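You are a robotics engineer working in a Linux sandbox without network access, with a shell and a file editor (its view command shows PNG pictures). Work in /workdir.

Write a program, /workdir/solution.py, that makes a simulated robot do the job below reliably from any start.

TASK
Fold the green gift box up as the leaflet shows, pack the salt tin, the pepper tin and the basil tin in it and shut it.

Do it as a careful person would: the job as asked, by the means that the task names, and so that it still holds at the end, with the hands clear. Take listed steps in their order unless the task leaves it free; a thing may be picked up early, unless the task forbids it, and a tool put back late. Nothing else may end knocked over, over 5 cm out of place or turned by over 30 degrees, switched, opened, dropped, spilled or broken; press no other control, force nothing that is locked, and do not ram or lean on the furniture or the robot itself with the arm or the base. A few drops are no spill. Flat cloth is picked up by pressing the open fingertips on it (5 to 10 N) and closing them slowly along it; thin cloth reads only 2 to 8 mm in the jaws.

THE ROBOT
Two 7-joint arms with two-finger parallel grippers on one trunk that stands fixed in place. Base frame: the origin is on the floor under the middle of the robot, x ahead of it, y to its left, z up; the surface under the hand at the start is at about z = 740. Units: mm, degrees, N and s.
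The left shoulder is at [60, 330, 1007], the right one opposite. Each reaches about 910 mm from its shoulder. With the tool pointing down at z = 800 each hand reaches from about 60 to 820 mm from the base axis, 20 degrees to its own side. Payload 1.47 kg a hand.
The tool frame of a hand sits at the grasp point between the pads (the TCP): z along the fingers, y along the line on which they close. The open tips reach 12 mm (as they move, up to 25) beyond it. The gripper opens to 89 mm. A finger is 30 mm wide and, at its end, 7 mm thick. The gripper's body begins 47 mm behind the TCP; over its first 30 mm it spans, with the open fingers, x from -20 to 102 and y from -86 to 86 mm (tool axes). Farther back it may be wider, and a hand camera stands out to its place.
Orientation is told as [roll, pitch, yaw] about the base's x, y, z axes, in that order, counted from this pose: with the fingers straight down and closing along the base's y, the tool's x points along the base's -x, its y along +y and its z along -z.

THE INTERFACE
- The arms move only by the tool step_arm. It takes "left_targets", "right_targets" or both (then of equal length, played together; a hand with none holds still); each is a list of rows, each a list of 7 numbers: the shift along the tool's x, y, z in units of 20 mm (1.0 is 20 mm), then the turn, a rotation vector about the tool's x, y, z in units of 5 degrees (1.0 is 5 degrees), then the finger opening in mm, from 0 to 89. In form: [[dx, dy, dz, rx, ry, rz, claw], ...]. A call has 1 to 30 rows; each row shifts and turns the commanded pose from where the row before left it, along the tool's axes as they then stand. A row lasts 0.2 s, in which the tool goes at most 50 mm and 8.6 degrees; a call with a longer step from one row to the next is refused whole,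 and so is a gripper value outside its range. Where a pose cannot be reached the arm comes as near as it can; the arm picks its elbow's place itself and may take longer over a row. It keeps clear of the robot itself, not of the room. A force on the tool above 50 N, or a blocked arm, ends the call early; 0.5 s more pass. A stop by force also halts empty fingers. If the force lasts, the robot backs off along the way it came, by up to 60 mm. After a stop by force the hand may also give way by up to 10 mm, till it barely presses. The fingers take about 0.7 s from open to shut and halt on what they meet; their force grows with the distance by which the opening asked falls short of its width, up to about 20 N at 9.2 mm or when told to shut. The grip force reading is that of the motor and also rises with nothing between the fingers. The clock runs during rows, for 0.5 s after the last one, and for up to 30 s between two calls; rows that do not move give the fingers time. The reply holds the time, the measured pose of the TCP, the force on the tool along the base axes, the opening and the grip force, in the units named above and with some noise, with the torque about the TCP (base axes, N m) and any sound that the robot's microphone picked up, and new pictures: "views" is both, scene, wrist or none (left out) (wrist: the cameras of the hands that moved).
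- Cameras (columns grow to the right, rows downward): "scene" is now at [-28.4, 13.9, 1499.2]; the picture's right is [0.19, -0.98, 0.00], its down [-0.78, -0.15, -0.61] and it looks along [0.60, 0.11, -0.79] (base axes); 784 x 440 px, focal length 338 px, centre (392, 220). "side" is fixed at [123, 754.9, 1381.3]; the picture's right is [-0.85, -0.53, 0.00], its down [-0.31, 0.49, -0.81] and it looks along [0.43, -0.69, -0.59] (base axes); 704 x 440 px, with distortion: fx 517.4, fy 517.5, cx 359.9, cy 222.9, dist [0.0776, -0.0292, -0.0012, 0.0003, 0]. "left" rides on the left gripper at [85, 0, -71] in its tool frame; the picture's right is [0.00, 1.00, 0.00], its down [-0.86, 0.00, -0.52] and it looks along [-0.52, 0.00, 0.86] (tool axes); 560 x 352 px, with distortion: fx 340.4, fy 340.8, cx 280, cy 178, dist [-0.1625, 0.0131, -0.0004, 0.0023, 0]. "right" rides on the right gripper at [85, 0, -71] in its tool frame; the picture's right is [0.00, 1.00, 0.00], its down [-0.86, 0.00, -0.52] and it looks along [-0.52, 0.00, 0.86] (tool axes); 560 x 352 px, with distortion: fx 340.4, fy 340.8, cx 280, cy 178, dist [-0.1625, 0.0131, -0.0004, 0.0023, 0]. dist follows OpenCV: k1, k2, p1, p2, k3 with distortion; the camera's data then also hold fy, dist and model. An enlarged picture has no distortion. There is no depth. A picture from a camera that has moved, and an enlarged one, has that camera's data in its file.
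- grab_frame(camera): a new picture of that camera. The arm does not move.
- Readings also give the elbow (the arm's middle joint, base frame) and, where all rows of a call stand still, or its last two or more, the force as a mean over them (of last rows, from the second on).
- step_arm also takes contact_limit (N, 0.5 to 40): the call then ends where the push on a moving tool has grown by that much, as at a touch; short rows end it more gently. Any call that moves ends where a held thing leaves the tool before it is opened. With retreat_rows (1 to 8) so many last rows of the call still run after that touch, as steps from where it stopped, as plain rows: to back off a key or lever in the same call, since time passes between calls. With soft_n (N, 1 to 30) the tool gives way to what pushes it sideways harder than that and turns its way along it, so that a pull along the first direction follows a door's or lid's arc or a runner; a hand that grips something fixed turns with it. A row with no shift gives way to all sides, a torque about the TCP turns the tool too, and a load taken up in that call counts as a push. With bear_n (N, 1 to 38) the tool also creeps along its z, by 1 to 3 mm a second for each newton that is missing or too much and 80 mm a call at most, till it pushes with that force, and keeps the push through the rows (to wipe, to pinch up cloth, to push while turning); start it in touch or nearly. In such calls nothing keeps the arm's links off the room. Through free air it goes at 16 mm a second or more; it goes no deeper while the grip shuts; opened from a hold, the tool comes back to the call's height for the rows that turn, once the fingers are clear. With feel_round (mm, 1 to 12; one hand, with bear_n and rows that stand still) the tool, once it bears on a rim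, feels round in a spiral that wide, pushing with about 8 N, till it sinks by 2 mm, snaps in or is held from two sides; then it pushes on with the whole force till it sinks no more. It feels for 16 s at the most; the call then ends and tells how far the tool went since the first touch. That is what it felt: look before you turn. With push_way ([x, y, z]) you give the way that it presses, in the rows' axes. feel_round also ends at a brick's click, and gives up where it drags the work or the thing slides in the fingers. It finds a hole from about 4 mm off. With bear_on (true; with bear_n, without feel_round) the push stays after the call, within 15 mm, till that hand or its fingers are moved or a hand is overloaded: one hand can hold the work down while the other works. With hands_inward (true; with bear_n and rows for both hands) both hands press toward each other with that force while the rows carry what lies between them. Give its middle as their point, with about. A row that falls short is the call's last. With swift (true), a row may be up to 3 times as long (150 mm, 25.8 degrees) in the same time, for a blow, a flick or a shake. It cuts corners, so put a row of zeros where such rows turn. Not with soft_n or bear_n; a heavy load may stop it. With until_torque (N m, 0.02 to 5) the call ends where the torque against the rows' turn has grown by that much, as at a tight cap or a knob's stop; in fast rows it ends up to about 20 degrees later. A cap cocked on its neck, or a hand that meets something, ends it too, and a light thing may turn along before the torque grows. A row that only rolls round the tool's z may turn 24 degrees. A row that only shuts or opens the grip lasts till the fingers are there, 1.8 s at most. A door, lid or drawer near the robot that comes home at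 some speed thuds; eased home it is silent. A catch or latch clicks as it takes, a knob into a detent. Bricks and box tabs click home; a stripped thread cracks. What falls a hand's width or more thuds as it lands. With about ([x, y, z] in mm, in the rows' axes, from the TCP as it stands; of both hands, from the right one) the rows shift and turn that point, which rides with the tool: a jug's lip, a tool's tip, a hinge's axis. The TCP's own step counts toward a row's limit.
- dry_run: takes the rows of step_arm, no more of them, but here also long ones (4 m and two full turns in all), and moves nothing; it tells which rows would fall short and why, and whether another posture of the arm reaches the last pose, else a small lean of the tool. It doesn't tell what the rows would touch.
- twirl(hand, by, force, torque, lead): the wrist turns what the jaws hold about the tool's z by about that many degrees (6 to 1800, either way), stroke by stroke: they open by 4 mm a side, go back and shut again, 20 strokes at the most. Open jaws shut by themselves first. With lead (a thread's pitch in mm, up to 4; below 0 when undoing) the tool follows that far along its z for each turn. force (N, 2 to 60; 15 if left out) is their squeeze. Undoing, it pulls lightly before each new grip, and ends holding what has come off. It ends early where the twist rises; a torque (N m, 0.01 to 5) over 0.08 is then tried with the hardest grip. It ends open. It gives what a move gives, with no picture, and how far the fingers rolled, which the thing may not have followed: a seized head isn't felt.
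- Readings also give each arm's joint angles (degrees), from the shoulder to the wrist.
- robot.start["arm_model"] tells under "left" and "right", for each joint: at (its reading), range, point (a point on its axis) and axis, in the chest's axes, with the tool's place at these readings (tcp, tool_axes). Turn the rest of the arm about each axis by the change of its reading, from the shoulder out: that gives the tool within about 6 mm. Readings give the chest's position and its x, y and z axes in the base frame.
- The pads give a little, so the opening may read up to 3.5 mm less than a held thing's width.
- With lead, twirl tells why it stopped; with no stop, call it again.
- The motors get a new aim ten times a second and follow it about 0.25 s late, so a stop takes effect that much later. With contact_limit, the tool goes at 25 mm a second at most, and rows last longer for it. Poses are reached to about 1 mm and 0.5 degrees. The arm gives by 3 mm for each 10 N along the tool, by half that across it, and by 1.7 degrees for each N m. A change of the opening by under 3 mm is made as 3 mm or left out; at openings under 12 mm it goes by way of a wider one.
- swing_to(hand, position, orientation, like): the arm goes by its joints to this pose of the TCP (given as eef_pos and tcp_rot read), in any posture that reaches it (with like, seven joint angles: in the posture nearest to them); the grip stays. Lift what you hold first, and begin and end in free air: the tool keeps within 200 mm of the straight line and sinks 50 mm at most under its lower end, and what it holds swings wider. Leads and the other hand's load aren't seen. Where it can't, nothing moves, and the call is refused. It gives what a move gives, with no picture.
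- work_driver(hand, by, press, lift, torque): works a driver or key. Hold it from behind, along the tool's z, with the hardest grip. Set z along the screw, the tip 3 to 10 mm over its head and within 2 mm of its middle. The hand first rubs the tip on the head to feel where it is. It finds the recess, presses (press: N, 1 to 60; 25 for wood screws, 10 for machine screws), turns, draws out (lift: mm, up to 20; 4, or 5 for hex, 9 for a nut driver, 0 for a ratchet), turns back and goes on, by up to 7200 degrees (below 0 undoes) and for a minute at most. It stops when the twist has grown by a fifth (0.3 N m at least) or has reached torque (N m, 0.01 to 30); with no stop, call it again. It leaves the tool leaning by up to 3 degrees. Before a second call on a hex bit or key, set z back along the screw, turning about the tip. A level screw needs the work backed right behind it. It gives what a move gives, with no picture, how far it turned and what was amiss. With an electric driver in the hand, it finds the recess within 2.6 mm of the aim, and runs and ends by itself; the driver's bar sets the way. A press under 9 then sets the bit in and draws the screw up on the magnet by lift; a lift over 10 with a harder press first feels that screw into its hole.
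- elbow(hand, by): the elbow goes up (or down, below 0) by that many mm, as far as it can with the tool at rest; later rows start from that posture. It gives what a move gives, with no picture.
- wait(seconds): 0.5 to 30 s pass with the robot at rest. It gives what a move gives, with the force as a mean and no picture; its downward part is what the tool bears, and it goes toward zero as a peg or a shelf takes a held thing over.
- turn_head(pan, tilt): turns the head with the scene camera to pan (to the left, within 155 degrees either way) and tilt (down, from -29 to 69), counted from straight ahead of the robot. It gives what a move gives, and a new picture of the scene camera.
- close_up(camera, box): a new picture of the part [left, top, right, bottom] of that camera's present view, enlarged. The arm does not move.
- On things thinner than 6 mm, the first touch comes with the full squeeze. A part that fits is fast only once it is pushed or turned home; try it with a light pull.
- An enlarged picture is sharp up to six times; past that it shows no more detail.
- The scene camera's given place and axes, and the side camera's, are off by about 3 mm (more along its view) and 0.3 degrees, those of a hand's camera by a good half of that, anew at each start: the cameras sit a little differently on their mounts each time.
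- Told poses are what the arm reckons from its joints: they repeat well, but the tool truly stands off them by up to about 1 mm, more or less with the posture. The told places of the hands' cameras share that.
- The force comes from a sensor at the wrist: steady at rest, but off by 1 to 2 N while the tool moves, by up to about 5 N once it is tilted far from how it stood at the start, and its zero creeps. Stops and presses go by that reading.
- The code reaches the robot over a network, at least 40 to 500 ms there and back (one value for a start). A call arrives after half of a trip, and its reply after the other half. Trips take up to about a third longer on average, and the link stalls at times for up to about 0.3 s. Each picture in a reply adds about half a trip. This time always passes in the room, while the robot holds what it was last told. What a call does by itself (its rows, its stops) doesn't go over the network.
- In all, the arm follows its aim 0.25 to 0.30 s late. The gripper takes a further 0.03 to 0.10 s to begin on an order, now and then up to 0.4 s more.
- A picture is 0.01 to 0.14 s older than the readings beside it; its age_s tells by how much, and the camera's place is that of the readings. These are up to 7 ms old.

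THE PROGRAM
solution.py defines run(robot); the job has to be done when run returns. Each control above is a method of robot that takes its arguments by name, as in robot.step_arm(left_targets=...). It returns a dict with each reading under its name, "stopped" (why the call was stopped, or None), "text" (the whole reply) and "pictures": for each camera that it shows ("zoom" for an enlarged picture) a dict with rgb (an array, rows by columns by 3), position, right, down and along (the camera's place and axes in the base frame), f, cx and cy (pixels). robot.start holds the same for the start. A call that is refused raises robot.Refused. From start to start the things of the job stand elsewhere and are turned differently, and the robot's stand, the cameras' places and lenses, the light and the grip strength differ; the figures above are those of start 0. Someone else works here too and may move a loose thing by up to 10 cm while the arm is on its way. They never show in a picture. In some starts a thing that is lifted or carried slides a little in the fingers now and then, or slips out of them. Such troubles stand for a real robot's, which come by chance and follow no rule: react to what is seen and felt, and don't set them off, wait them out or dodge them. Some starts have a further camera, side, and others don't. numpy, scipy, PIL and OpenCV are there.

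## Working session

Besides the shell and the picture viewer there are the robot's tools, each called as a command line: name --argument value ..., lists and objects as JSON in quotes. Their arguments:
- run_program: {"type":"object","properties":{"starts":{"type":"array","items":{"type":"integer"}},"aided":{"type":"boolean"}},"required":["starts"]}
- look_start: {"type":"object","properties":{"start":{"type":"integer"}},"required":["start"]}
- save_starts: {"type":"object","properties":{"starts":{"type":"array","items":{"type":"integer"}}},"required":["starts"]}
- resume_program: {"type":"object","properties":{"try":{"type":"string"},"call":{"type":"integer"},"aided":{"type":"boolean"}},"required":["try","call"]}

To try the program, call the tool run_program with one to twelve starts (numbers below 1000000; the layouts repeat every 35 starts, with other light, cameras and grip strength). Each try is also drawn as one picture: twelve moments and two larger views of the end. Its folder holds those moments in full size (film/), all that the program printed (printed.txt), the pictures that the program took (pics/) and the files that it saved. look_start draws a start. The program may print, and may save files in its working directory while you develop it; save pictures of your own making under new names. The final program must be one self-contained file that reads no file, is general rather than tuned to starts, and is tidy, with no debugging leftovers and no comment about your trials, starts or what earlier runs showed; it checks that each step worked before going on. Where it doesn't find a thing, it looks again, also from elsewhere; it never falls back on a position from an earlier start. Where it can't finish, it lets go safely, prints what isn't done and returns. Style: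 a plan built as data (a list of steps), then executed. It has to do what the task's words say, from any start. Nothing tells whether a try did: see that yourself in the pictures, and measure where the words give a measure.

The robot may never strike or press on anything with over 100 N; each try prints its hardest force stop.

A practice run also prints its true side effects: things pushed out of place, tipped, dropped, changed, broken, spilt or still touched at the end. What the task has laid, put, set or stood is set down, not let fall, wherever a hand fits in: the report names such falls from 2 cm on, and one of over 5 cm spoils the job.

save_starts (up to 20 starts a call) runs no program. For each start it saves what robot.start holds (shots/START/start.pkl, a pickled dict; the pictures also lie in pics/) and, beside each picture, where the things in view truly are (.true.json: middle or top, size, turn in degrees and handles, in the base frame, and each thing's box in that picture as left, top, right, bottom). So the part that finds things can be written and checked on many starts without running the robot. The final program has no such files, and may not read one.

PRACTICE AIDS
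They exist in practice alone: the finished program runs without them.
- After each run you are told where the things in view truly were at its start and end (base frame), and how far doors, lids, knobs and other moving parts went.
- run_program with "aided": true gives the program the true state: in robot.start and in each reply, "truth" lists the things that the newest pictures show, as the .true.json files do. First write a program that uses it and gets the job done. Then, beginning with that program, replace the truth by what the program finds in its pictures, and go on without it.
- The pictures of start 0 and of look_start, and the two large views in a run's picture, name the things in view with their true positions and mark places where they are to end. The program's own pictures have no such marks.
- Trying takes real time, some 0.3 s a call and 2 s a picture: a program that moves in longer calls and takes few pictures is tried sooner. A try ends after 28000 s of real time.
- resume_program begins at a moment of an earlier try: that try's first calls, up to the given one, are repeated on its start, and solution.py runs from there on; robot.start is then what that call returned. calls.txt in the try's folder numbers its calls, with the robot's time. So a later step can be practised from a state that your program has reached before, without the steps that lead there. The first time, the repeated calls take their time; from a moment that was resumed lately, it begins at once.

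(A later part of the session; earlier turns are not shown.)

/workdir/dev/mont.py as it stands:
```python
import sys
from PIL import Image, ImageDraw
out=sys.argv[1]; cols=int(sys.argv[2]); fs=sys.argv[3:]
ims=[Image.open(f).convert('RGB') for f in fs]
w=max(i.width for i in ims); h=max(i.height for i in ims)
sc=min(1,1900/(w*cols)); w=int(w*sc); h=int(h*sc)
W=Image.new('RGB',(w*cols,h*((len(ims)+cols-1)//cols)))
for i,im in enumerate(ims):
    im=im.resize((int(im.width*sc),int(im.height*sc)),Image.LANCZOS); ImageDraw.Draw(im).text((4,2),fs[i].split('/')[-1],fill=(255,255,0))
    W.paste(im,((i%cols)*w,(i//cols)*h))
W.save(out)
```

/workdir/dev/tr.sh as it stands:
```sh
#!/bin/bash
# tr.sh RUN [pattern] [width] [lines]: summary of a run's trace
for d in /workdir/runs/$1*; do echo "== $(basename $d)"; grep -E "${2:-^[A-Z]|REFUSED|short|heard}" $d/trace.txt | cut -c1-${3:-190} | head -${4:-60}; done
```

```bash
cd /workdir; dev/tr.sh 069_start14 "^[A-Z]|REFUSED|short|heard" 400 80 | grep -v "^TIN " | sed -E 's/q=\[[^]]*\]//; s/table=.*//' | cut -c1-150; dev/tr.sh 069_start10 "^LOOK|^TINS|REFUSED|short|heard" 400 80 | sed -E 's/q=\[[^]]*\]//' | cut -c1-170
```

```text
== 069_start14
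STEP 0 find the blank and the tins (call 0) 
LOOK [9] [570.9, 42.5, -9.0] err=[1.9, 7.5, -0.1]  0.5s
STEP 1 move tins out of the way (call 13) 
LOOK [14] [571.4, 42.8, -9.0] err=[2.4, 7.8, -0.1]  0.2s
STEP 2 turn the blank square (call 18) 
LOOK [30] [496.2, 58.8, -2.3] err=[1.1, 7.9, -0.3]  0.3s
STEP 3 check the head camera against the hands' (call 30) 
LOOK [51] [495.9, 58.8, -2.3] err=[0.9, 7.9, -0.3]  0.2s
STEP 4 pull the blank to the edge (call 51) 
LOOK [63] [474.8, 47.3, -2.4] err=[-1.2, 0.3, 0.6]  0.3s
STEP 5 fold the front wall up (call 63) 
LOOK [81] [476.0, 46.7, -1.7] err=[0.0, 0.7, 0.3] fr=84/85 0.6s
STEP 6 fold the back wall up (call 81) 
LOOK [113] [489.4, 45.8, -0.8] err=[-0.6, -0.2, 0.2] fr=84/84? ba=81/80? li=5/8 0.8s
STEP 7 fold the left ears in (call 113) 
LOOK [143] [489.4, 48.2, 0.0] err=[0.4, 0.2, 0.0] fr=84/85? ba=74/71? li=4/7 lfe=87/87 lbe=88/89 0.9s
STEP 8 fold the right ears in (call 143) 
LOOK [173] [490.0, 47.3, 0.0] err=[1.0, 0.3, 0.0] fr=84/85? ba=75/70? li=2/7 lfe=86/87 lbe=88/89 rfe=87/86? rbe=92/91? 1.1s
STEP 9 fold the right side up (call 173) 
LOOK [200] [490.6, 48.2, 0.0] err=[0.6, 0.2, 0.0] fr=84/85? ba=76/71? li=1/7 lfe=86/87 lbe=88/88 rfe=85/86? rbe=95/87? ro=48/50? rt=54/33 ri=44/63 1.3
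STEP 10 fold the left side up and latch it (call 200) 
  [220] t=461.9 press_home/press L p=[500, 132, 781] F=[-3, 3, 14] g=10.8   heard: click, click | ba=88 lfe=90 lbe=90 lo=90 lt=80 li=100 rbe=87 rt=33 
LOOK [234] [489.0, 47.3, -0.9] err=[-2.1, 0.3, 0.1] li=2/5 rfe=86/86? rbe=83/87? ro=49/50? rt=52/33 ri=43/63 1.1s
STEP 11 open the lid wide (call 234) 
LOOK [258] [489.4, 46.1, -0.8] err=[-1.7, 0.1, 0.2] li=-16/-16 rfe=86/86? rbe=89/87? ro=50/50? rt=51/33 ri=43/63 1.3s
STEP 12 latch the right side (call 258) 
  [272] t=557.4 press_home/press R p=[498, -38, 780] F=[-4, -5, 21] g=10.5   heard: click, click | lfe=90 lbe=90 lo=90 lt=86 li=95 rfe=90 rbe=90 ro=90
LOOK [286] [490.2, 46.1, -0.9] err=[-0.8, 0.1, 0.1] li=-16/-16 0.4s
STEP 13 fold the lid's right wing (call 286) 
LOOK [305] [488.7, 45.7, -0.5] err=[-1.3, -0.3, 0.5] li=-15/-16 rw=90/90 0.6s
STEP 14 fold the lid's left wing (call 305) 
LOOK [324] [486.2, 45.4, -0.6] err=[-0.8, -0.6, 0.4] li=-14/-15 lw=90/90 rw=90/90 0.5s
STEP 15 fold the tuck flap (call 324) 
LOOK [345] [488.0, 45.6, -0.1] err=[-1.0, 0.6, -0.2] li=-14/-16 tu=60/62 lw=90/90 rw=90/90 0.5s
STEP 16 pack the salt tin (call 345) 
LOOK [373] [487.7, 46.8, -0.5] err=[-1.3, -0.2, -0.5] li=-14/-16 tu=60/62 lw=90/90 rw=90/90 0.5s
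STEP 17 pack the pepper tin (call 374) 
LOOK [401] [487.7, 46.5, -0.4] err=[-1.3, 0.5, -0.4] li=-14/-16 tu=60/62 lw=90/90 rw=90/90 0.3s
STEP 18 pack the basil tin (call 402) 
  [406] t=792.2 pick_tin/approach R p=[765, -216, 943] F=[0, 0, 0] g=60.1   (row 10: the arm is stretched; short by 13.0 mm and 2.0 degrees) | li=-16 
LOOK [425] [487.7, 46.5, -0.5] err=[-1.3, 0.5, -0.5] li=-14/-16 tu=60/62 lw=90/90 rw=90/90 0.3s
STEP 19 shut the lid (call 426) 
LOOK [449] [480.9, 45.9, -1.3] err=[-1.1, -0.1, -0.3] li=97/90 tu=90/89 lw=90/90 rw=90/90? 0.7s
TINS [[-54.1, 3.1, 12.0], [54.0, 2.9, 12.0], [0.9, 3.0, 12.0]] {'fr': 89, 'ba': 91, 'li': 95, 'tu': 89, 'lfe': 90, 'lbe': 90, 'lo': 90, 'lt': 84, 'lw'
END 449
== 069_start10
LOOK [9] [631.0, 6.5, 144.0] err=[3.0, 4.5, 0.0]  0.4s
LOOK [14] [631.0, 6.2, 144.0] err=[3.0, 4.2, 0.0]  0.2s
  [25] t=38.9 rest/lift L p=[720, -26, 973] F=[1, 0, 0] g=0.0   (row 4: the arm is stretched; short by 13.0 mm and 0.0 degrees) |  @571,-83,88
  [26] t=39.8 rest/lift L p=[719, -26, 976] F=[1, 0, 0] g=0.0   (row 1: the arm is stretched; short by 20.0 mm and 0.0 degrees) |  @571,-83,88
  [27] t=40.7 rest/lift L p=[718, -26, 979] F=[1, 0, 0] g=0.0   (row 1: the arm is stretched; short by 19.0 mm and 0.0 degrees) |  @571,-83,88
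  [28] t=41.6 rest/lift L p=[718, -26, 981] F=[1, 0, 0] g=0.0   (row 1: the arm is stretched; short by 18.0 mm and 0.0 degrees) |  @571,-83,88
  [29] t=42.9 rest/lift L p=[717, -26, 984] F=[1, 0, 0] g=0.0   (row 1: the arm is stretched; short by 37.0 mm and 0.0 degrees) |  @571,-83,88
LOOK [35] [574.2, -79.1, 88.0] err=[3.2, 3.9, 0.0]  0.3s
LOOK [48] [500.1, -22.1, 2.3] err=[3.1, 3.9, 0.3]  0.3s
LOOK [69] [499.8, -22.5, 2.4] err=[2.9, 3.5, 0.4]  0.2s
LOOK [81] [470.2, -28.5, 2.3] err=[-1.8, -1.5, 0.3]  0.3s
LOOK [99] [472.1, -28.8, 3.6] err=[-1.9, -0.8, 0.6] fr=83/83 0.5s
LOOK [131] [486.0, -29.5, -0.2] err=[-2.0, -0.5, -0.2] fr=82/83? ba=80/79? li=0/2? 1.0s
LOOK [161] [490.2, -27.4, 0.0] err=[-0.8, -1.4, 0.0] fr=82/84? ba=76/72? li=-5/1? lfe=88/88 lbe=88/88? 0.9s
LOOK [191] [488.8, -27.6, 0.0] err=[-1.2, -0.6, 0.0] fr=83/84? ba=75/71? li=-5/1? lfe=88/88 lbe=88/88? rfe=86/86 rbe=90/89 1.1s
LOOK [218] [487.9, -27.6, 0.0] err=[-2.1, -0.6, 0.0] fr=83/84? ba=74/72? li=-4/1? lfe=87/88 lbe=88/88? rfe=82/86 rbe=78/88 ro=49/50 rt=50/31 ri=45/63 1.4s
LOOK [283] [490.6, -31.6, -1.0] err=[-1.4, -0.6, 0.1] fr=83/84? ba=82/80? li=-3/2? lfe=76/86? lbe=76/88? lo=72/52 lt=9/51 li=4/64 rfe=84/86 rbe=78/88 ro=49/50 rt=50/31 ri
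LOOK [341] [491.2, -32.3, -2.2] err=[-1.8, -0.3, -0.2] fr=83/84? ba=82/80? li=-2/2 lfe=78/88? lbe=64/88? lo=70/52? lt=11/46 li=6/66 rfe=83/86 rbe=78/88 ro=48/49 rt=50/31 
LOOK [398] [490.6, -32.3, -3.3] err=[-1.4, -0.3, -0.3] fr=83/83? ba=82/80? li=-1/2 lfe=86/87? lbe=52/88? lo=65/52? lt=19/46 li=8/66 rfe=81/86 rbe=78/88 ro=48/49 rt=47/31 
  [424] t=876.6 press_home/press L p=[502, 53, 780] F=[-2, 1, 14] g=10.0   heard: click, click | fr=88 ba=91 lfe=90 lbe=90 lo=90 lt=80 li=100 rt=31 ri=63 @493,-32,-4
LOOK [438] [488.4, -32.9, -3.9] err=[-3.6, -0.9, 0.1] li=2/2 rfe=83/86 rbe=80/88 ro=48/49 rt=47/31 ri=47/63 1.0s
LOOK [462] [489.0, -34.4, -3.6] err=[-3.0, -0.4, 0.4] li=-16/-16 rfe=84/86 rbe=80/88 ro=49/49 rt=46/31 ri=47/63 0.6s
  [486] t=993.8 press_home/press R p=[494, -120, 780] F=[-4, -3, 13] g=10.4   heard: click, click | lfe=90 lbe=90 lo=90 lt=88 li=93 rfe=90 rbe=90 ro=90 rt=80 ri=100 @496,
LOOK [500] [492.2, -35.9, -2.6] err=[-1.9, -0.9, 0.4] li=-16/-16 0.3s
LOOK [519] [490.3, -36.5, -2.0] err=[-1.7, -0.5, 0.0] li=-16/-16 rw=89/90 0.5s
LOOK [538] [488.6, -36.2, -2.0] err=[-2.5, -0.2, 0.0] li=-16/-16 lw=89/89 rw=89/90 0.5s
LOOK [559] [490.0, -35.6, -1.6] err=[-2.0, -0.6, 0.4] li=-16/-16 tu=61/61 lw=89/89 rw=89/90 0.6s
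LOOK [587] [490.0, -34.1, -1.3] err=[-2.0, -1.1, 0.8] li=-16/-16 tu=61/61 lw=89/89 rw=89/90 0.4s
LOOK [615] [490.2, -35.2, -1.3] err=[-1.8, -1.2, 0.8] li=-15/-16 tu=61/61 lw=89/89 rw=89/90 0.5s
LOOK [639] [490.5, -35.2, -1.3] err=[-1.5, -1.2, 0.7] li=-15/-16 tu=61/61 lw=89/89 rw=89/90 0.4s
LOOK [663] [480.6, -34.3, -2.6] err=[-2.4, -0.3, 0.4] li=90/90 tu=90/89? lw=91/89 rw=92/90 0.9s
TINS [[-53.2, 2.2, 12.0], [52.9, 3.8, 12.0], [-0.1, 2.0, 12.0]] {'fr': 89, 'ba': 91, 'li': 86, 'tu': 89, 'lfe': 90, 'lbe': 90, 'lo': 90, 'lt': 94, 'lw': 89, 'rfe': 90, 'r
```

```bash
cd /workdir; awk '/^STEP 10/{f=1} /^STEP 11/{f=0} f' runs/069_start10/trace.txt | sed -E 's/q=\[[^]]*\]//; s/(rfe|rbe|ro|rt|ri)=[0-9]+ //g; s/t=[0-9.]+ //' | cut -c1-175 | head -52
```

```text
STEP 10 fold the left side up and latch it (call 218) table=[385.5, 339.8, -450.2]
  [219] take/approach R p=[596, -212, 970] F=[0, 0, 0] g=84.7   | fr=84 ba=72 @490,-27,0
  [220] take/approach R p=[595, -212, 907] F=[0, 0, 0] g=84.7   | fr=84 ba=72 @490,-27,0
  [221] take/slide_on R p=[581, -137, 866] F=[0, 1, 0] g=84.7   | fr=84 ba=72 @490,-27,0
  [222] slide_on/grip R p=[581, -137, 865] F=[0, 1, 0] g=3.3   | fr=84 ba=71 @487,-26,-1
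  [223] slide_on/wait L p=[440, 340, 1020] F=[0, -1, 0] g=30.0 R p=[581, -137, 865] F=[0, 1, 0] g=3.3  | fr=84 ba=71 @487,-26,-1
  [224] latch_first_side R p=[560, -137, 870] F=[0, 0, 0] g=3.0   | fr=84 ba=82 li=3 @493,-27,0
  [225] raise_side/approach L p=[492, 215, 880] F=[3, 0, -1] g=0.0   | ba=83 li=2 @493,-27,0
  [226] raise_side/approach L p=[492, 215, 776] F=[3, 0, -1] g=0.0   | li=2 @493,-27,0
  [227] latch_first_side/raise_side R p=[560, -162, 864] F=[0, 0, 0] g=3.3   | li=2 @494,-28,-1
  [228] latch_first_side/raise_side L p=[492, 190, 767] F=[3, 0, -1] g=0.0   | li=2 @494,-28,-1
  [229] latch_first_side/raise_side R p=[560, -138, 870] F=[0, 0, 0] g=3.0   | li=2 lfe=88 lo=12 lt=6 li=6 @494,-26,-1
  [230] latch_first_side/raise_side L p=[492, 87, 852] F=[4, 1, -1] g=0.0   | lfe=88 lbe=89 lo=85 lt=6 li=6 @493,-28,1
  [231] latch_first_side/raise_side L p=[491, 54, 800] F=[3, 0, 1] g=58.8   | ba=84 lfe=91 lbe=91 lo=90 lt=83 li=11 rw=3 @490,-30,3
  [232] latch_first_side/curl L p=[496, 55, 793] F=[-1, 0, 6] g=21.5   | fr=84 ba=87 lfe=90 lbe=90 lo=90 lt=91 li=72 @499,-28,0
  [233] latch_first_side/curl L p=[492, 54, 800] F=[2, 2, -2] g=55.5   | ba=85 lfe=88 lbe=88 lo=84 lt=63 li=43 rw=3 @491,-31,3
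  [234] latch_first_side R p=[538, -138, 872] F=[0, -2, 0] g=3.0   | ba=88 lfe=89 lbe=89 lo=88 lt=59 li=42 lw=-9 @486,-28,-1
  [235] press_home/curl L p=[496, 55, 794] F=[-1, 0, 7] g=20.7   | fr=84 ba=91 lfe=90 lbe=90 lo=90 lt=89 li=74 rw=-3 @495,-28,-3
  [236] latch_first_side/press_home L p=[496, 53, 794] F=[-1, -1, 13] g=21.1   | fr=84 ba=91 lfe=90 lbe=90 lo=90 lt=89 li=74 rw=-3 @495,-27,-3
  [237] press_home/press L p=[496, 54, 794] F=[-1, 0, 13] g=20.7   | fr=84 ba=91 lfe=90 lbe=90 lo=90 lt=88 li=75 rw=-3 @495,-27,-3
  [238] press_home/press L p=[496, 54, 794] F=[-3, 1, 19] g=20.7   | fr=84 ba=91 lfe=90 lbe=90 lo=90 lt=87 li=77 rw=-3 @495,-27,-3
  [239] press_home/press L p=[496, 54, 794] F=[-3, 3, 24] g=20.7   | fr=84 ba=91 lfe=90 lbe=90 lo=90 lt=86 li=78 rw=-3 @495,-27,-3
  [240] press_home/press L p=[496, 53, 794] F=[-5, 5, 28] g=20.7   | fr=84 ba=91 lfe=90 lbe=90 lo=90 lt=86 li=78 rw=-3 @495,-27,-3
  [241] press_home/press L p=[497, 53, 793] F=[-4, 6, 34] g=20.7   | fr=84 ba=91 lfe=90 lbe=90 lo=90 lt=85 li=79 rw=-3 @495,-27,-3
  [242] press_home/grip L p=[496, 56, 793] F=[0, 2, 2] g=18.9   | fr=84 ba=91 lfe=90 lbe=90 lo=90 lt=80 li=87 rw=-3 @495,-26,-4
  [243] press_home/press L p=[497, 54, 789] F=[-2, 7, 24] g=20.0   | fr=84 ba=91 lfe=90 lbe=90 lo=90 lt=79 li=89 rw=-3 @495,-27,-3
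  [244] latch_first_side/press_home L p=[497, 55, 788] F=[4, -2, 17] g=18.9   | fr=84 ba=91 lfe=90 lbe=90 lo=90 lt=77 li=91 rw=-3 @495,-27,-3
  [245] press_home/curl L p=[489, 56, 795] F=[2, 2, -2] g=58.8   | fr=84 ba=91 lfe=87 lbe=89 lo=78 lt=57 li=58 lw=-5 @489,-28,-1
  [246] press_home/curl L p=[493, 58, 788] F=[0, 0, 4] g=18.1   | fr=84 ba=91 lfe=89 lbe=90 lo=89 lt=78 li=91 rw=-4 @495,-26,-4
  [247] latch_first_side/press_home L p=[493, 59, 787] F=[-2, 2, 12] g=14.1   | fr=84 ba=91 lfe=90 lbe=90 lo=90 lt=69 li=107 rw=-3 @495,-26,-4
  [248] press_home/press L p=[493, 58, 787] F=[-2, 3, 13] g=14.1   | fr=84 ba=91 lfe=90 lbe=90 lo=90 lt=69 li=107 rw=-3 @495,-26,-4
  [249] press_home/press L p=[494, 58, 785] F=[-2, 3, 18] g=14.1   | fr=84 ba=91 lfe=90 lbe=90 lo=90 lt=69 li=107 rw=-3 @495,-26,-3
  [250] press_home/press L p=[495, 58, 780] F=[-1, 4, 24] g=14.1   | fr=84 ba=91 lfe=90 lbe=90 lo=90 lt=69 li=107 rw=-3 @495,-26,-3
  [251] press_home/press L p=[495, 58, 779] F=[-3, 7, 30] g=14.1   | fr=84 ba=91 lfe=90 lbe=90 lo=90 lt=69 li=107 rw=-3 @495,-26,-3
  [252] press_home/press L p=[495, 58, 779] F=[-4, 8, 35] g=14.1   | fr=84 ba=91 lfe=90 lbe=90 lo=90 lt=69 li=107 rw=-3 @496,-27,-3
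  [253] press_home/grip L p=[494, 59, 779] F=[1, 0, 2] g=15.2   | fr=84 ba=91 lfe=89 lbe=90 lo=90 lt=71 li=104 rw=-4 @494,-25,-4
  [254] press_home/press L p=[494, 58, 778] F=[-4, 7, 27] g=15.2   | fr=84 ba=91 lfe=90 lbe=90 lo=90 lt=71 li=104 rw=-3 @495,-26,-3
  [255] latch_first_side/press_home L p=[493, 59, 780] F=[-1, -1, 2] g=15.5   | fr=84 ba=91 lfe=90 lbe=90 lo=90 lt=70 li=104 rw=-3 @496,-25,-3
  [256] press_home/curl L p=[489, 56, 796] F=[2, 2, -2] g=58.5   | ba=90 lfe=87 lbe=89 lo=78 lt=51 li=64 lw=-7 @487,-29,0
  [257] press_home/curl L p=[494, 59, 787] F=[0, 1, 1] g=14.8   | fr=84 ba=91 lfe=89 lbe=90 lo=90 lt=71 li=103 rw=-3 @494,-26,-3
  [258] latch_first_side/press_home L p=[495, 58, 786] F=[1, 0, 4] g=13.7  stopped in row 2 (left hand): the held thing left the tool;  | fr=84 ba=91 lfe=90 lbe=90 lo=90 lt=70
  [259] latch_first_side/press_home L p=[496, 58, 787] F=[-1, 1, 0] g=11.5   | fr=84 ba=91 lfe=90 lbe=90 lo=90 lt=69 li=108 rw=-2 @492,-27,-2
  [260] press_home/press L p=[498, 58, 780] F=[1, 1, 2] g=14.8  stopped in row 4 (left hand): the held thing left the tool;  | fr=84 ba=91 lfe=90 lbe=90 lo=90 lt=70 li=104 rw=
  [261] press_home/press L p=[497, 57, 781] F=[0, 4, 9] g=10.7   | fr=84 ba=91 lfe=90 lbe=90 lo=90 lt=69 li=110 rw=-2 @493,-28,-2
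  [262] press_home/press L p=[497, 57, 780] F=[-2, 7, 20] g=10.7   | fr=84 ba=91 lfe=90 lbe=90 lo=90 lt=69 li=110 rw=-2 @493,-28,-2
  [263] press_home/press L p=[496, 57, 780] F=[1, 1, 3] g=10.7  stopped in row 4 (left hand): the held thing left the tool;  | fr=84 ba=91 lfe=90 lbe=90 lo=90 lt=69 li=110 rw=
  [264] press_home/press L p=[498, 55, 780] F=[1, 1, 3] g=10.7  stopped in row 2 (left hand): the held thing left the tool;  | fr=84 ba=91 lfe=90 lbe=90 lo=90 lt=69 li=110 rw=
  [265] press_home/press L p=[500, 54, 780] F=[-3, 6, 25] g=10.7   | fr=84 ba=91 lfe=90 lbe=90 lo=90 lt=69 li=110 rw=-2 @495,-31,-3
  [266] press_home/press L p=[500, 54, 780] F=[-3, 7, 29] g=10.7   | fr=84 ba=91 lfe=90 lbe=90 lo=90 lt=69 li=109 rw=-2 @495,-31,-3
  [267] press_home/press L p=[500, 53, 780] F=[-5, 9, 35] g=10.7   | fr=84 ba=91 lfe=90 lbe=90 lo=90 lt=69 li=109 rw=-2 @495,-32,-3
  [268] press_home/grip L p=[499, 54, 780] F=[1, -1, 1] g=14.4   | fr=84 ba=91 lfe=89 lbe=90 lo=90 lt=70 li=105 rw=-2 @495,-29,-3
  [269] press_home/press L p=[501, 53, 780] F=[-2, 6, 27] g=14.4   | fr=84 ba=91 lfe=90 lbe=90 lo=90 lt=70 li=105 rw=-2 @495,-30,-3
```

```bash
cd /workdir; f(){ awk -v a="$2" -v b="$3" '{n=substr($1,2)+0} n>=a&&n<=b' runs/$1*/trace.txt | sed -E 's/q=\[[^]]*\]//; s/(rfe|rbe|lfe|lbe)=[0-9]+ //g; s/t=[0-9.]+ //; s/latch_(first|second)_side//' | cut -c1-150; echo; }; f 066 254 265; f 069_start14 212 223; f 069_start10 417 427; f 069_start14 268 275;  f 069_start10 482 489; python3 dev/mont.py /tmp/m.png 2 $(ls runs/069_start10/pics/*zoom.png | tail -1) $(ls runs/069_start14/pics/*zoom.png | tail -1)
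```

```text
  [254] /raise_side L p=[494, 111, 852] F=[0, 0, 0] g=0.0   | li=8 lo=84 lt=6 li=5 rt=32 ri=64 @488,-4,0
  [255] /raise_side L p=[494, 79, 801] F=[0, 1, 3] g=58.4   | ba=78 lo=90 lt=68 li=29 rt=32 ri=64 rw=2 @487,-7,2
  [256] /curl L p=[499, 80, 793] F=[-1, 0, 3] g=19.5   | fr=86 ba=79 lo=89 lt=64 li=102 ri=64 @491,-3,-1
  [257] /curl L p=[494, 78, 800] F=[0, 1, 0] g=58.4   | ba=78 lo=80 lt=43 li=66 rt=32 ri=64 @488,-6,1
  [258]  R p=[540, -114, 872] F=[1, -2, 2] g=2.9   | ba=84 lo=82 lt=43 li=64 lw=-8 rt=32 ri=64 @484,-4,-1
  [259] press_home/curl L p=[499, 81, 792] F=[-2, 1, 2] g=13.6   | fr=86 ba=91 lo=90 lt=67 li=108 rt=32 ri=64 rw=-2 @494,-3,-2
  [260] /press_home L p=[499, 81, 791] F=[-2, 0, 7] g=10.4   | fr=86 ba=91 lo=90 lt=68 li=112 rt=32 ri=64 rw=-2 @494,-3,-2
  [261] press_home/press L p=[499, 83, 782] F=[-2, 1, 2] g=10.9   | fr=86 ba=91 lo=90 lt=66 li=113 rt=32 ri=64 rw=-2 @493,-2,-2
  [262] press_home/press L p=[499, 82, 780] F=[-4, 5, 19] g=11.2   heard: click, click | fr=88 ba=91 lo=90 lt=80 li=99 rt=32 ri=64 rw=-2 @493,-2,-2
  [263] press_home/grip L p=[499, 82, 780] F=[0, -1, 0] g=13.6   | fr=88 ba=91 lo=90 lt=80 li=100 rt=32 ri=64 rw=-2 @492,-3,-2
  [264] press_home/press L p=[499, 80, 778] F=[-4, 6, 27] g=13.6   | fr=88 ba=91 lo=90 lt=90 li=91 rt=32 ri=64 rw=-2 @492,-3,-2
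  [265] /press_home L p=[498, 84, 780] F=[2, -2, 3] g=13.6   | fr=88 ba=91 lo=90 lt=89 li=91 rt=32 ri=64 rw=-2 @491,-2,-2

  [212] /raise_side L p=[494, 162, 852] F=[0, 1, 1] g=0.0   | li=9 lo=86 lt=6 li=5 rt=33 ri=63 @486,47,1
  [213] /raise_side L p=[494, 130, 800] F=[0, 1, 4] g=58.9   | ba=76 lo=91 lt=66 li=32 rt=33 ri=63 rw=2 @485,45,2
  [214] /curl L p=[499, 130, 796] F=[-2, -2, 6] g=23.9   | fr=84 ba=76 lo=89 lt=54 li=105 ri=63 @490,48,-1
  [215] /curl L p=[495, 130, 800] F=[0, 2, 1] g=56.7   | ba=76 lo=84 lt=41 li=68 rt=33 ri=63 @485,46,1
  [216]  R p=[542, -62, 872] F=[2, -3, 5] g=2.8   | ba=83 lo=86 lt=40 li=67 lw=-10 rt=33 ri=63 @484,46,0
  [217] press_home/curl L p=[499, 133, 791] F=[-1, 0, 2] g=14.3   | ba=87 lo=90 lt=62 li=110 rt=33 ri=63 rw=-2 @492,48,-2
  [218] /press_home L p=[500, 133, 788] F=[0, -1, 3] g=10.5   | ba=88 lo=90 lt=63 li=117 rt=33 ri=63 rw=-2 @492,48,-2
  [219] press_home/press L p=[500, 134, 784] F=[0, 0, -1] g=9.9  stopped in row 3 (left hand): the held thing left the tool;  | ba=88 lo=90 lt=63 li=1
  [220] press_home/press L p=[500, 132, 781] F=[-3, 3, 14] g=10.8   heard: click, click | ba=88 lo=90 lt=80 li=100 rt=33 ri=63 rw=-2 @492,48,-2
  [221] press_home/grip L p=[500, 132, 781] F=[0, -1, 1] g=14.3   | fr=88 ba=88 lo=90 lt=79 li=100 rt=33 ri=63 rw=-2 @491,48,-2
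  [222] press_home/press L p=[500, 130, 778] F=[-4, 5, 27] g=14.9   | fr=88 ba=88 lo=90 lt=88 li=92 rt=33 ri=63 rw=-2 @492,48,-2
  [223] /press_home L p=[498, 134, 781] F=[1, -2, 6] g=14.3   | fr=88 ba=88 lo=90 lt=87 li=93 rt=33 ri=63 @490,49,-2

  [417] press_home/press L p=[506, 51, 780] F=[-4, 8, 33] g=11.1   | fr=83 ba=91 lo=90 lt=72 li=108 rt=31 ri=63 rw=-2 @498,-34,-6
  [418] press_home/grip L p=[505, 53, 780] F=[2, -1, 2] g=14.1   | fr=83 ba=91 lo=90 lt=70 li=109 rt=31 ri=63 rw=-3 @495,-31,-6
  [419] press_home/press L p=[506, 52, 779] F=[-4, 6, 26] g=14.1   | fr=83 ba=91 lo=90 lt=72 li=107 rt=31 ri=63 rw=-3 @496,-32,-6
  [420] /press_home L p=[504, 54, 782] F=[3, 0, 5] g=14.1   | fr=83 ba=91 lo=90 lt=71 li=108 rt=31 ri=63 rw=-2 @494,-31,-6
  [421] press_home/curl L p=[496, 51, 796] F=[2, 0, -1] g=57.7   | fr=83 ba=91 lo=90 lt=71 li=108 rt=31 ri=63 @493,-32,-5
  [422] press_home/curl L p=[502, 53, 787] F=[2, -1, 1] g=15.2   | ba=91 lo=90 lt=71 li=108 rt=31 ri=63 @492,-32,-4
  [423] /press_home L p=[502, 53, 784] F=[2, -1, 3] g=10.0   | ba=91 lo=90 lt=72 li=108 rt=31 ri=63 @493,-32,-4
  [424] press_home/press L p=[502, 53, 780] F=[-2, 1, 14] g=10.0   heard: click, click | fr=88 ba=91 lo=90 lt=80 li=100 rt=31 ri=63 @493,-32,-4
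  [425] press_home/grip L p=[502, 53, 781] F=[1, -1, 2] g=13.7   | fr=88 ba=91 lo=90 lt=79 li=100 rt=31 ri=63 @492,-32,-4
  [426] press_home/press L p=[502, 52, 779] F=[-5, 4, 27] g=13.7   | fr=88 ba=91 lo=90 lt=90 li=90 rt=31 ri=63 @493,-33,-4
  [427] /press_home L p=[502, 54, 780] F=[2, -2, 2] g=13.7   | fr=88 ba=91 lo=90 lt=89 li=90 rt=31 ri=63 @492,-32,-4

  [268] /press_home R p=[497, -39, 787] F=[0, 1, 0] g=11.2  stopped in row 4 (right hand): the held thing left the tool; | lo=90 lt=86 li=95 ro=90 rt=
  [269] /press_home R p=[497, -39, 787] F=[0, 0, 0] g=9.6   | lo=90 lt=86 li=95 ro=90 rt=58 ri=121 @491,45,-1
  [270] press_home/press R p=[498, -39, 782] F=[0, 1, 1] g=9.6  stopped in row 4 (right hand): the held thing left the tool; | lo=90 lt=86 li=95 ro=90
  [271] press_home/press R p=[498, -38, 782] F=[-2, -3, 11] g=9.9   | lo=90 lt=86 li=95 ro=90 rt=69 ri=110 @492,46,-1
  [272] press_home/press R p=[498, -38, 780] F=[-4, -5, 21] g=10.5   heard: click, click | lo=90 lt=86 li=95 ro=90 rt=81 ri=98 @492,46,-1
  [273] press_home/grip R p=[498, -38, 780] F=[0, 1, 1] g=13.6   | ba=90 lo=90 lt=86 li=95 ro=90 rt=81 ri=98 @491,46,-1
  [274] press_home/press R p=[498, -36, 779] F=[-5, -7, 28] g=14.9   | ba=90 lo=90 lt=85 li=95 ro=90 rt=88 ri=92 @491,46,-1
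  [275] /press_home R p=[496, -41, 781] F=[2, 3, 3] g=13.6   | lo=90 lt=85 li=95 ro=90 rt=87 ri=93 @490,44,-1

  [482] press_home/curl R p=[485, -118, 794] F=[0, 1, 0] g=58.5   | lo=90 lt=88 li=93 ro=90 rt=70 ri=109 @494,-35,-3
  [483] press_home/curl R p=[491, -122, 785] F=[0, 1, 0] g=15.2   | lo=90 lt=88 li=93 ro=90 rt=70 ri=109 @494,-35,-3
  [484] /press_home R p=[490, -120, 784] F=[0, 2, 0] g=9.6  stopped in row 4 (right hand): the held thing left the tool; | lo=90 lt=88 li=93 ro=90 rt=
  [485] /press_home R p=[493, -120, 786] F=[-2, 0, -1] g=10.0   | lo=90 lt=88 li=93 ro=90 rt=70 ri=111 @495,-35,-2
  [486] press_home/press R p=[494, -120, 780] F=[-4, -3, 13] g=10.4   heard: click, click | lo=90 lt=88 li=93 ro=90 rt=80 ri=100 @496,-35,-2
  [487] press_home/grip R p=[493, -120, 781] F=[1, 2, 1] g=14.1   | lo=90 lt=88 li=93 ro=90 rt=79 ri=100 @494,-36,-3
  [488] press_home/press R p=[494, -118, 779] F=[-4, -4, 26] g=14.8   | lo=90 lt=88 li=93 ro=90 rt=88 ri=92 @494,-35,-3
  [489] /press_home R p=[492, -121, 781] F=[2, 3, 3] g=14.1   | lo=90 lt=88 li=93 ro=90 rt=88 ri=92 @492,-37,-3
```

View /tmp/m.png

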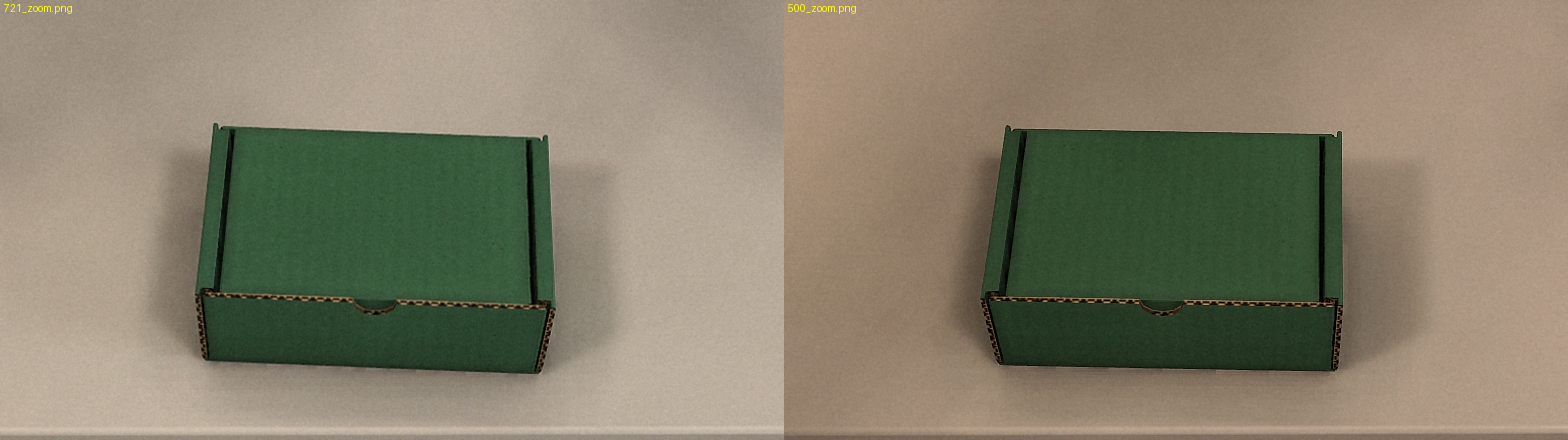

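```bash
cd /workdir; wc -l src/*.py dev/*.py; cat src/a_geom.py
```

```text
   175 src/a_geom.py
   231 src/b_sight.py
   238 src/c_arms.py
   137 src/d_job.py
   165 src/e_table.py
   292 src/f_fold.py
   151 src/g_lid.py
   102 src/h_plan.py
    14 dev/build.py
    30 dev/e1.py
     5 dev/e10.py
    23 dev/e11.py
    30 dev/e12.py
     6 dev/e13.py
     3 dev/e14.py
     7 dev/e15.py
     5 dev/e16.py
    14 dev/e17.py
    11 dev/e18.py
     9 dev/e19.py
    14 dev/e2.py
    10 dev/e20.py
     8 dev/e21.py
    13 dev/e22.py
    10 dev/e23.py
     9 dev/e24.py
     6 dev/e25.py
    13 dev/e26.py
     6 dev/e27.py
     7 dev/e28.py
     5 dev/e29.py
    23 dev/e3.py
    28 dev/e4.py
    42 dev/e5.py
    44 dev/e6.py
    33 dev/e7.py
    28 dev/e8.py
    26 dev/e9.py
    47 dev/geo.py
    79 dev/hook.py
    11 dev/inbox.py
    25 dev/k2.py
    27 dev/kin.py
   101 dev/lib0.py
    72 dev/lib1.py
    11 dev/mont.py
    14 dev/off.py
    16 dev/ov.py
    17 dev/r1.py
    49 dev/reach.py
    41 dev/s_back.py
    31 dev/s_ears.py
    27 dev/s_edge.py
    34 dev/s_front.py
    57 dev/s_lid.py
    27 dev/s_shift.py
    59 dev/s_side.py
    25 dev/s_tin.py
     5 dev/sub.py
    13 dev/t1.py
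    12 dev/t2.py
    11 dev/t3.py
    16 dev/t4.py
     4 dev/t5.py
    10 dev/t6.py
     6 dev/util.py
    12 dev/v1.py
    16 dev/v2.py
    19 dev/v3.py
    15 dev/v4.py
    18 dev/v5.py
    26 dev/walk.py
  2926 total
"""Folds the green gift box as its leaflet shows, packs the three tins in it and shuts it.

Units are mm, degrees and N. The box frame has its origin under the middle of the box's
floor: u runs to the right, v toward the lid and z up. Creased card springs back to about
0.6 of the angle it was bent to, so every flap is bent well past its place.
"""
import contextlib
import itertools
import re
from collections import namedtuple

import cv2
import numpy as np
from scipy.spatial.transform import Rotation

TABLE_Z = 740.0
CARD = 2.6
LEFT, RIGHT = "left", "right"
HANDS = (LEFT, RIGHT)
SIGN = {LEFT: -1, RIGHT: 1}
OTHER = {LEFT: RIGHT, RIGHT: LEFT}
X, Y, Z = np.eye(3)
TOOL_DOWN = np.diag([-1.0, 1.0, -1.0])


class Trouble(Exception):
    """A move or a look did not go as planned."""


# ---------------------------------------------------------------- geometry

def vec(*values):
    return np.array(values, float)


def sin(angle):
    return np.sin(np.radians(angle))


def cos(angle):
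    return np.cos(np.radians(angle))


def tan(angle):
    return np.tan(np.radians(angle))


def norm(vector):
    return float(np.linalg.norm(vector))


def apart(place, other):
    return norm(place.origin - other.origin)


def wrap(angle, period=360):
    return (angle + period / 2) % period - period / 2


def span(start, end, step):
    """Values from start to end, both included, at most step apart."""
    return np.linspace(start, end, int(np.ceil(abs(end - start) / step)) + 1)


def turn_about(axis, angle):
    return cv2.Rodrigues(np.asarray(axis, float) * np.radians(angle) / norm(axis))[0]


def from_rpy(roll, pitch, yaw):
    return Rotation.from_euler("xyz", [roll, pitch, yaw], degrees=True).as_matrix() @ TOOL_DOWN


def to_rpy(axes):
    return Rotation.from_matrix(axes @ TOOL_DOWN).as_euler("xyz", degrees=True).tolist()


def tool_axes(along, camera_side):
    """Tool axes with the fingers along a direction and the hand's camera toward another."""
    z = along / norm(along)
    x = camera_side - z * (camera_side @ z)
    x = x / norm(x)
    return np.c_[x, np.cross(z, x), z]


def tip_reach(gap):
    """How far the fingertips stand beyond the TCP at an opening."""
    return float(np.interp(gap, [0, 10, 20, 40, 60, 75, 89], [24.6, 25.2, 25.3, 24.2, 21.3, 17.6, 12.3]))


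class Place(namedtuple("Place", "x y yaw")):
    """Where a thing lies on the table. The box at yaw 0 has its front wall toward the robot."""

    @property
    def origin(self):
        return vec(self.x, self.y, TABLE_Z)

    @property
    def axes(self):
        return turn_about(Z, self.yaw - 90)

    def points(self, local):
        return self.origin + np.asarray(local, float) @ self.axes.T

    def local(self, points):
        return (np.asarray(points, float) - self.origin) @ self.axes


# ---------------------------------------------------------------- the blank and the tins

Panel = namedtuple("Panel", "parent hinge axis outline")


def blank_panels():
    """The panels of the flat blank, parents first; each turns inward about its hinge."""
    def whole(half):
        return half + [(-u, v) for u, v in half[::-1]]

    panels = {
        "floor": (None, (0, 0), (1, 0), whole([(88.3, -54), (88.3, 54)])),
        "front": ("floor", (0, -54), (-1, 0), whole([(4, -107.5), (10, -116.5), (85, -116.5), (85, -54)])),
        "back": ("floor", (0, 54), (1, 0), whole([(85, 54), (85, 117)])),
        "lid": ("back", (0, 117), (1, 0), whole([(77, 117), (77, 222)])),
        "tuck": ("lid", (0, 222), (1, 0), whole([(72, 222), (72, 258), (66, 272), (52, 278)])),
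    }
    ear = [(85, 56.5), (134.5, 56.5), (134.5, 98.5), (109, 112.5), (85, 114)]
    wing = [(77, 120), (88, 122), (100, 129), (112, 140), (130, 164), (130, 196), (77, 215)]
    for side, sign in SIGN.items():
        for name, parent, hinge, outline in (
                ("front ear", "front", 85, [(u, -v) for u, v in ear]),
                ("back ear", "back", 85, ear),
                ("outer", "floor", 88.3, [(88.3, -55), (151.3, -55), (151.3, 55), (88.3, 55)]),
                ("top", f"{side} outer", 151.3, [(151.3, -55), (158.2, -55), (158.2, 55), (151.3, 55)]),
                ("inner", f"{side} top", 158.2, [(158.2, -51), (219.5, -48), (219.5, 48), (158.2, 51)]),
                ("wing", "lid", 77, wing)):
            panels[f"{side} {name}"] = (parent, (sign * hinge, 0), (0, -sign),
                                        [(sign * u, v) for u, v in outline])
    result = {}
    for name, (parent, hinge, axis, outline) in panels.items():
        corners = np.c_[np.array(outline, float), np.full(len(outline), CARD / 2)]
        if np.cross(corners, np.roll(corners, -1, 0))[:, 2].sum() < 0:
            corners = corners[::-1]
        result[name] = Panel(parent, vec(*hinge, CARD / 2), vec(*axis, 0), corners)
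    return result


def cut_edges(name):
    """Which edges of a panel are cut, and so show the brown core, rather than creased."""
    outline = PANELS[name].outline
    middles = (outline + np.roll(outline, -1, 0)) / 2
    cut = np.ones(len(outline), bool)
    for other, panel in PANELS.items():
        if other == name or panel.parent == name:
            cut &= np.linalg.norm(np.cross(middles - panel.hinge, panel.axis), axis=1) > 0.5
    return cut


def panel_frames(place, angles):
    """The turn and shift that take each panel from the flat blank to the base frame."""
    frames = {}
    for name, panel in PANELS.items():
        turn, shift = frames.get(panel.parent, (place.axes, place.origin))
        if angles.get(name):
            fold = turn_about(panel.axis, angles[name])
            turn, shift = turn @ fold, shift + turn @ (panel.hinge - fold @ panel.hinge)
        frames[name] = turn, shift
    return frames


PANELS = blank_panels()
CUT = {name: cut_edges(name) for name in PANELS}
BLANK_RIM = np.vstack([np.linspace(a, b, int(norm(b - a) / 12) + 2) for panel in PANELS.values()
                       for a, b in zip(panel.outline, np.roll(panel.outline, -1, 0))])
TINS = ("salt", "pepper", "basil")
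TIN_SIZE = vec(40, 70, 18)
TIN_CORNERS = np.array([(u, v, z) for u in (-.5, .5) for v in (-.5, .5) for z in (0, 1)]) * TIN_SIZE
```

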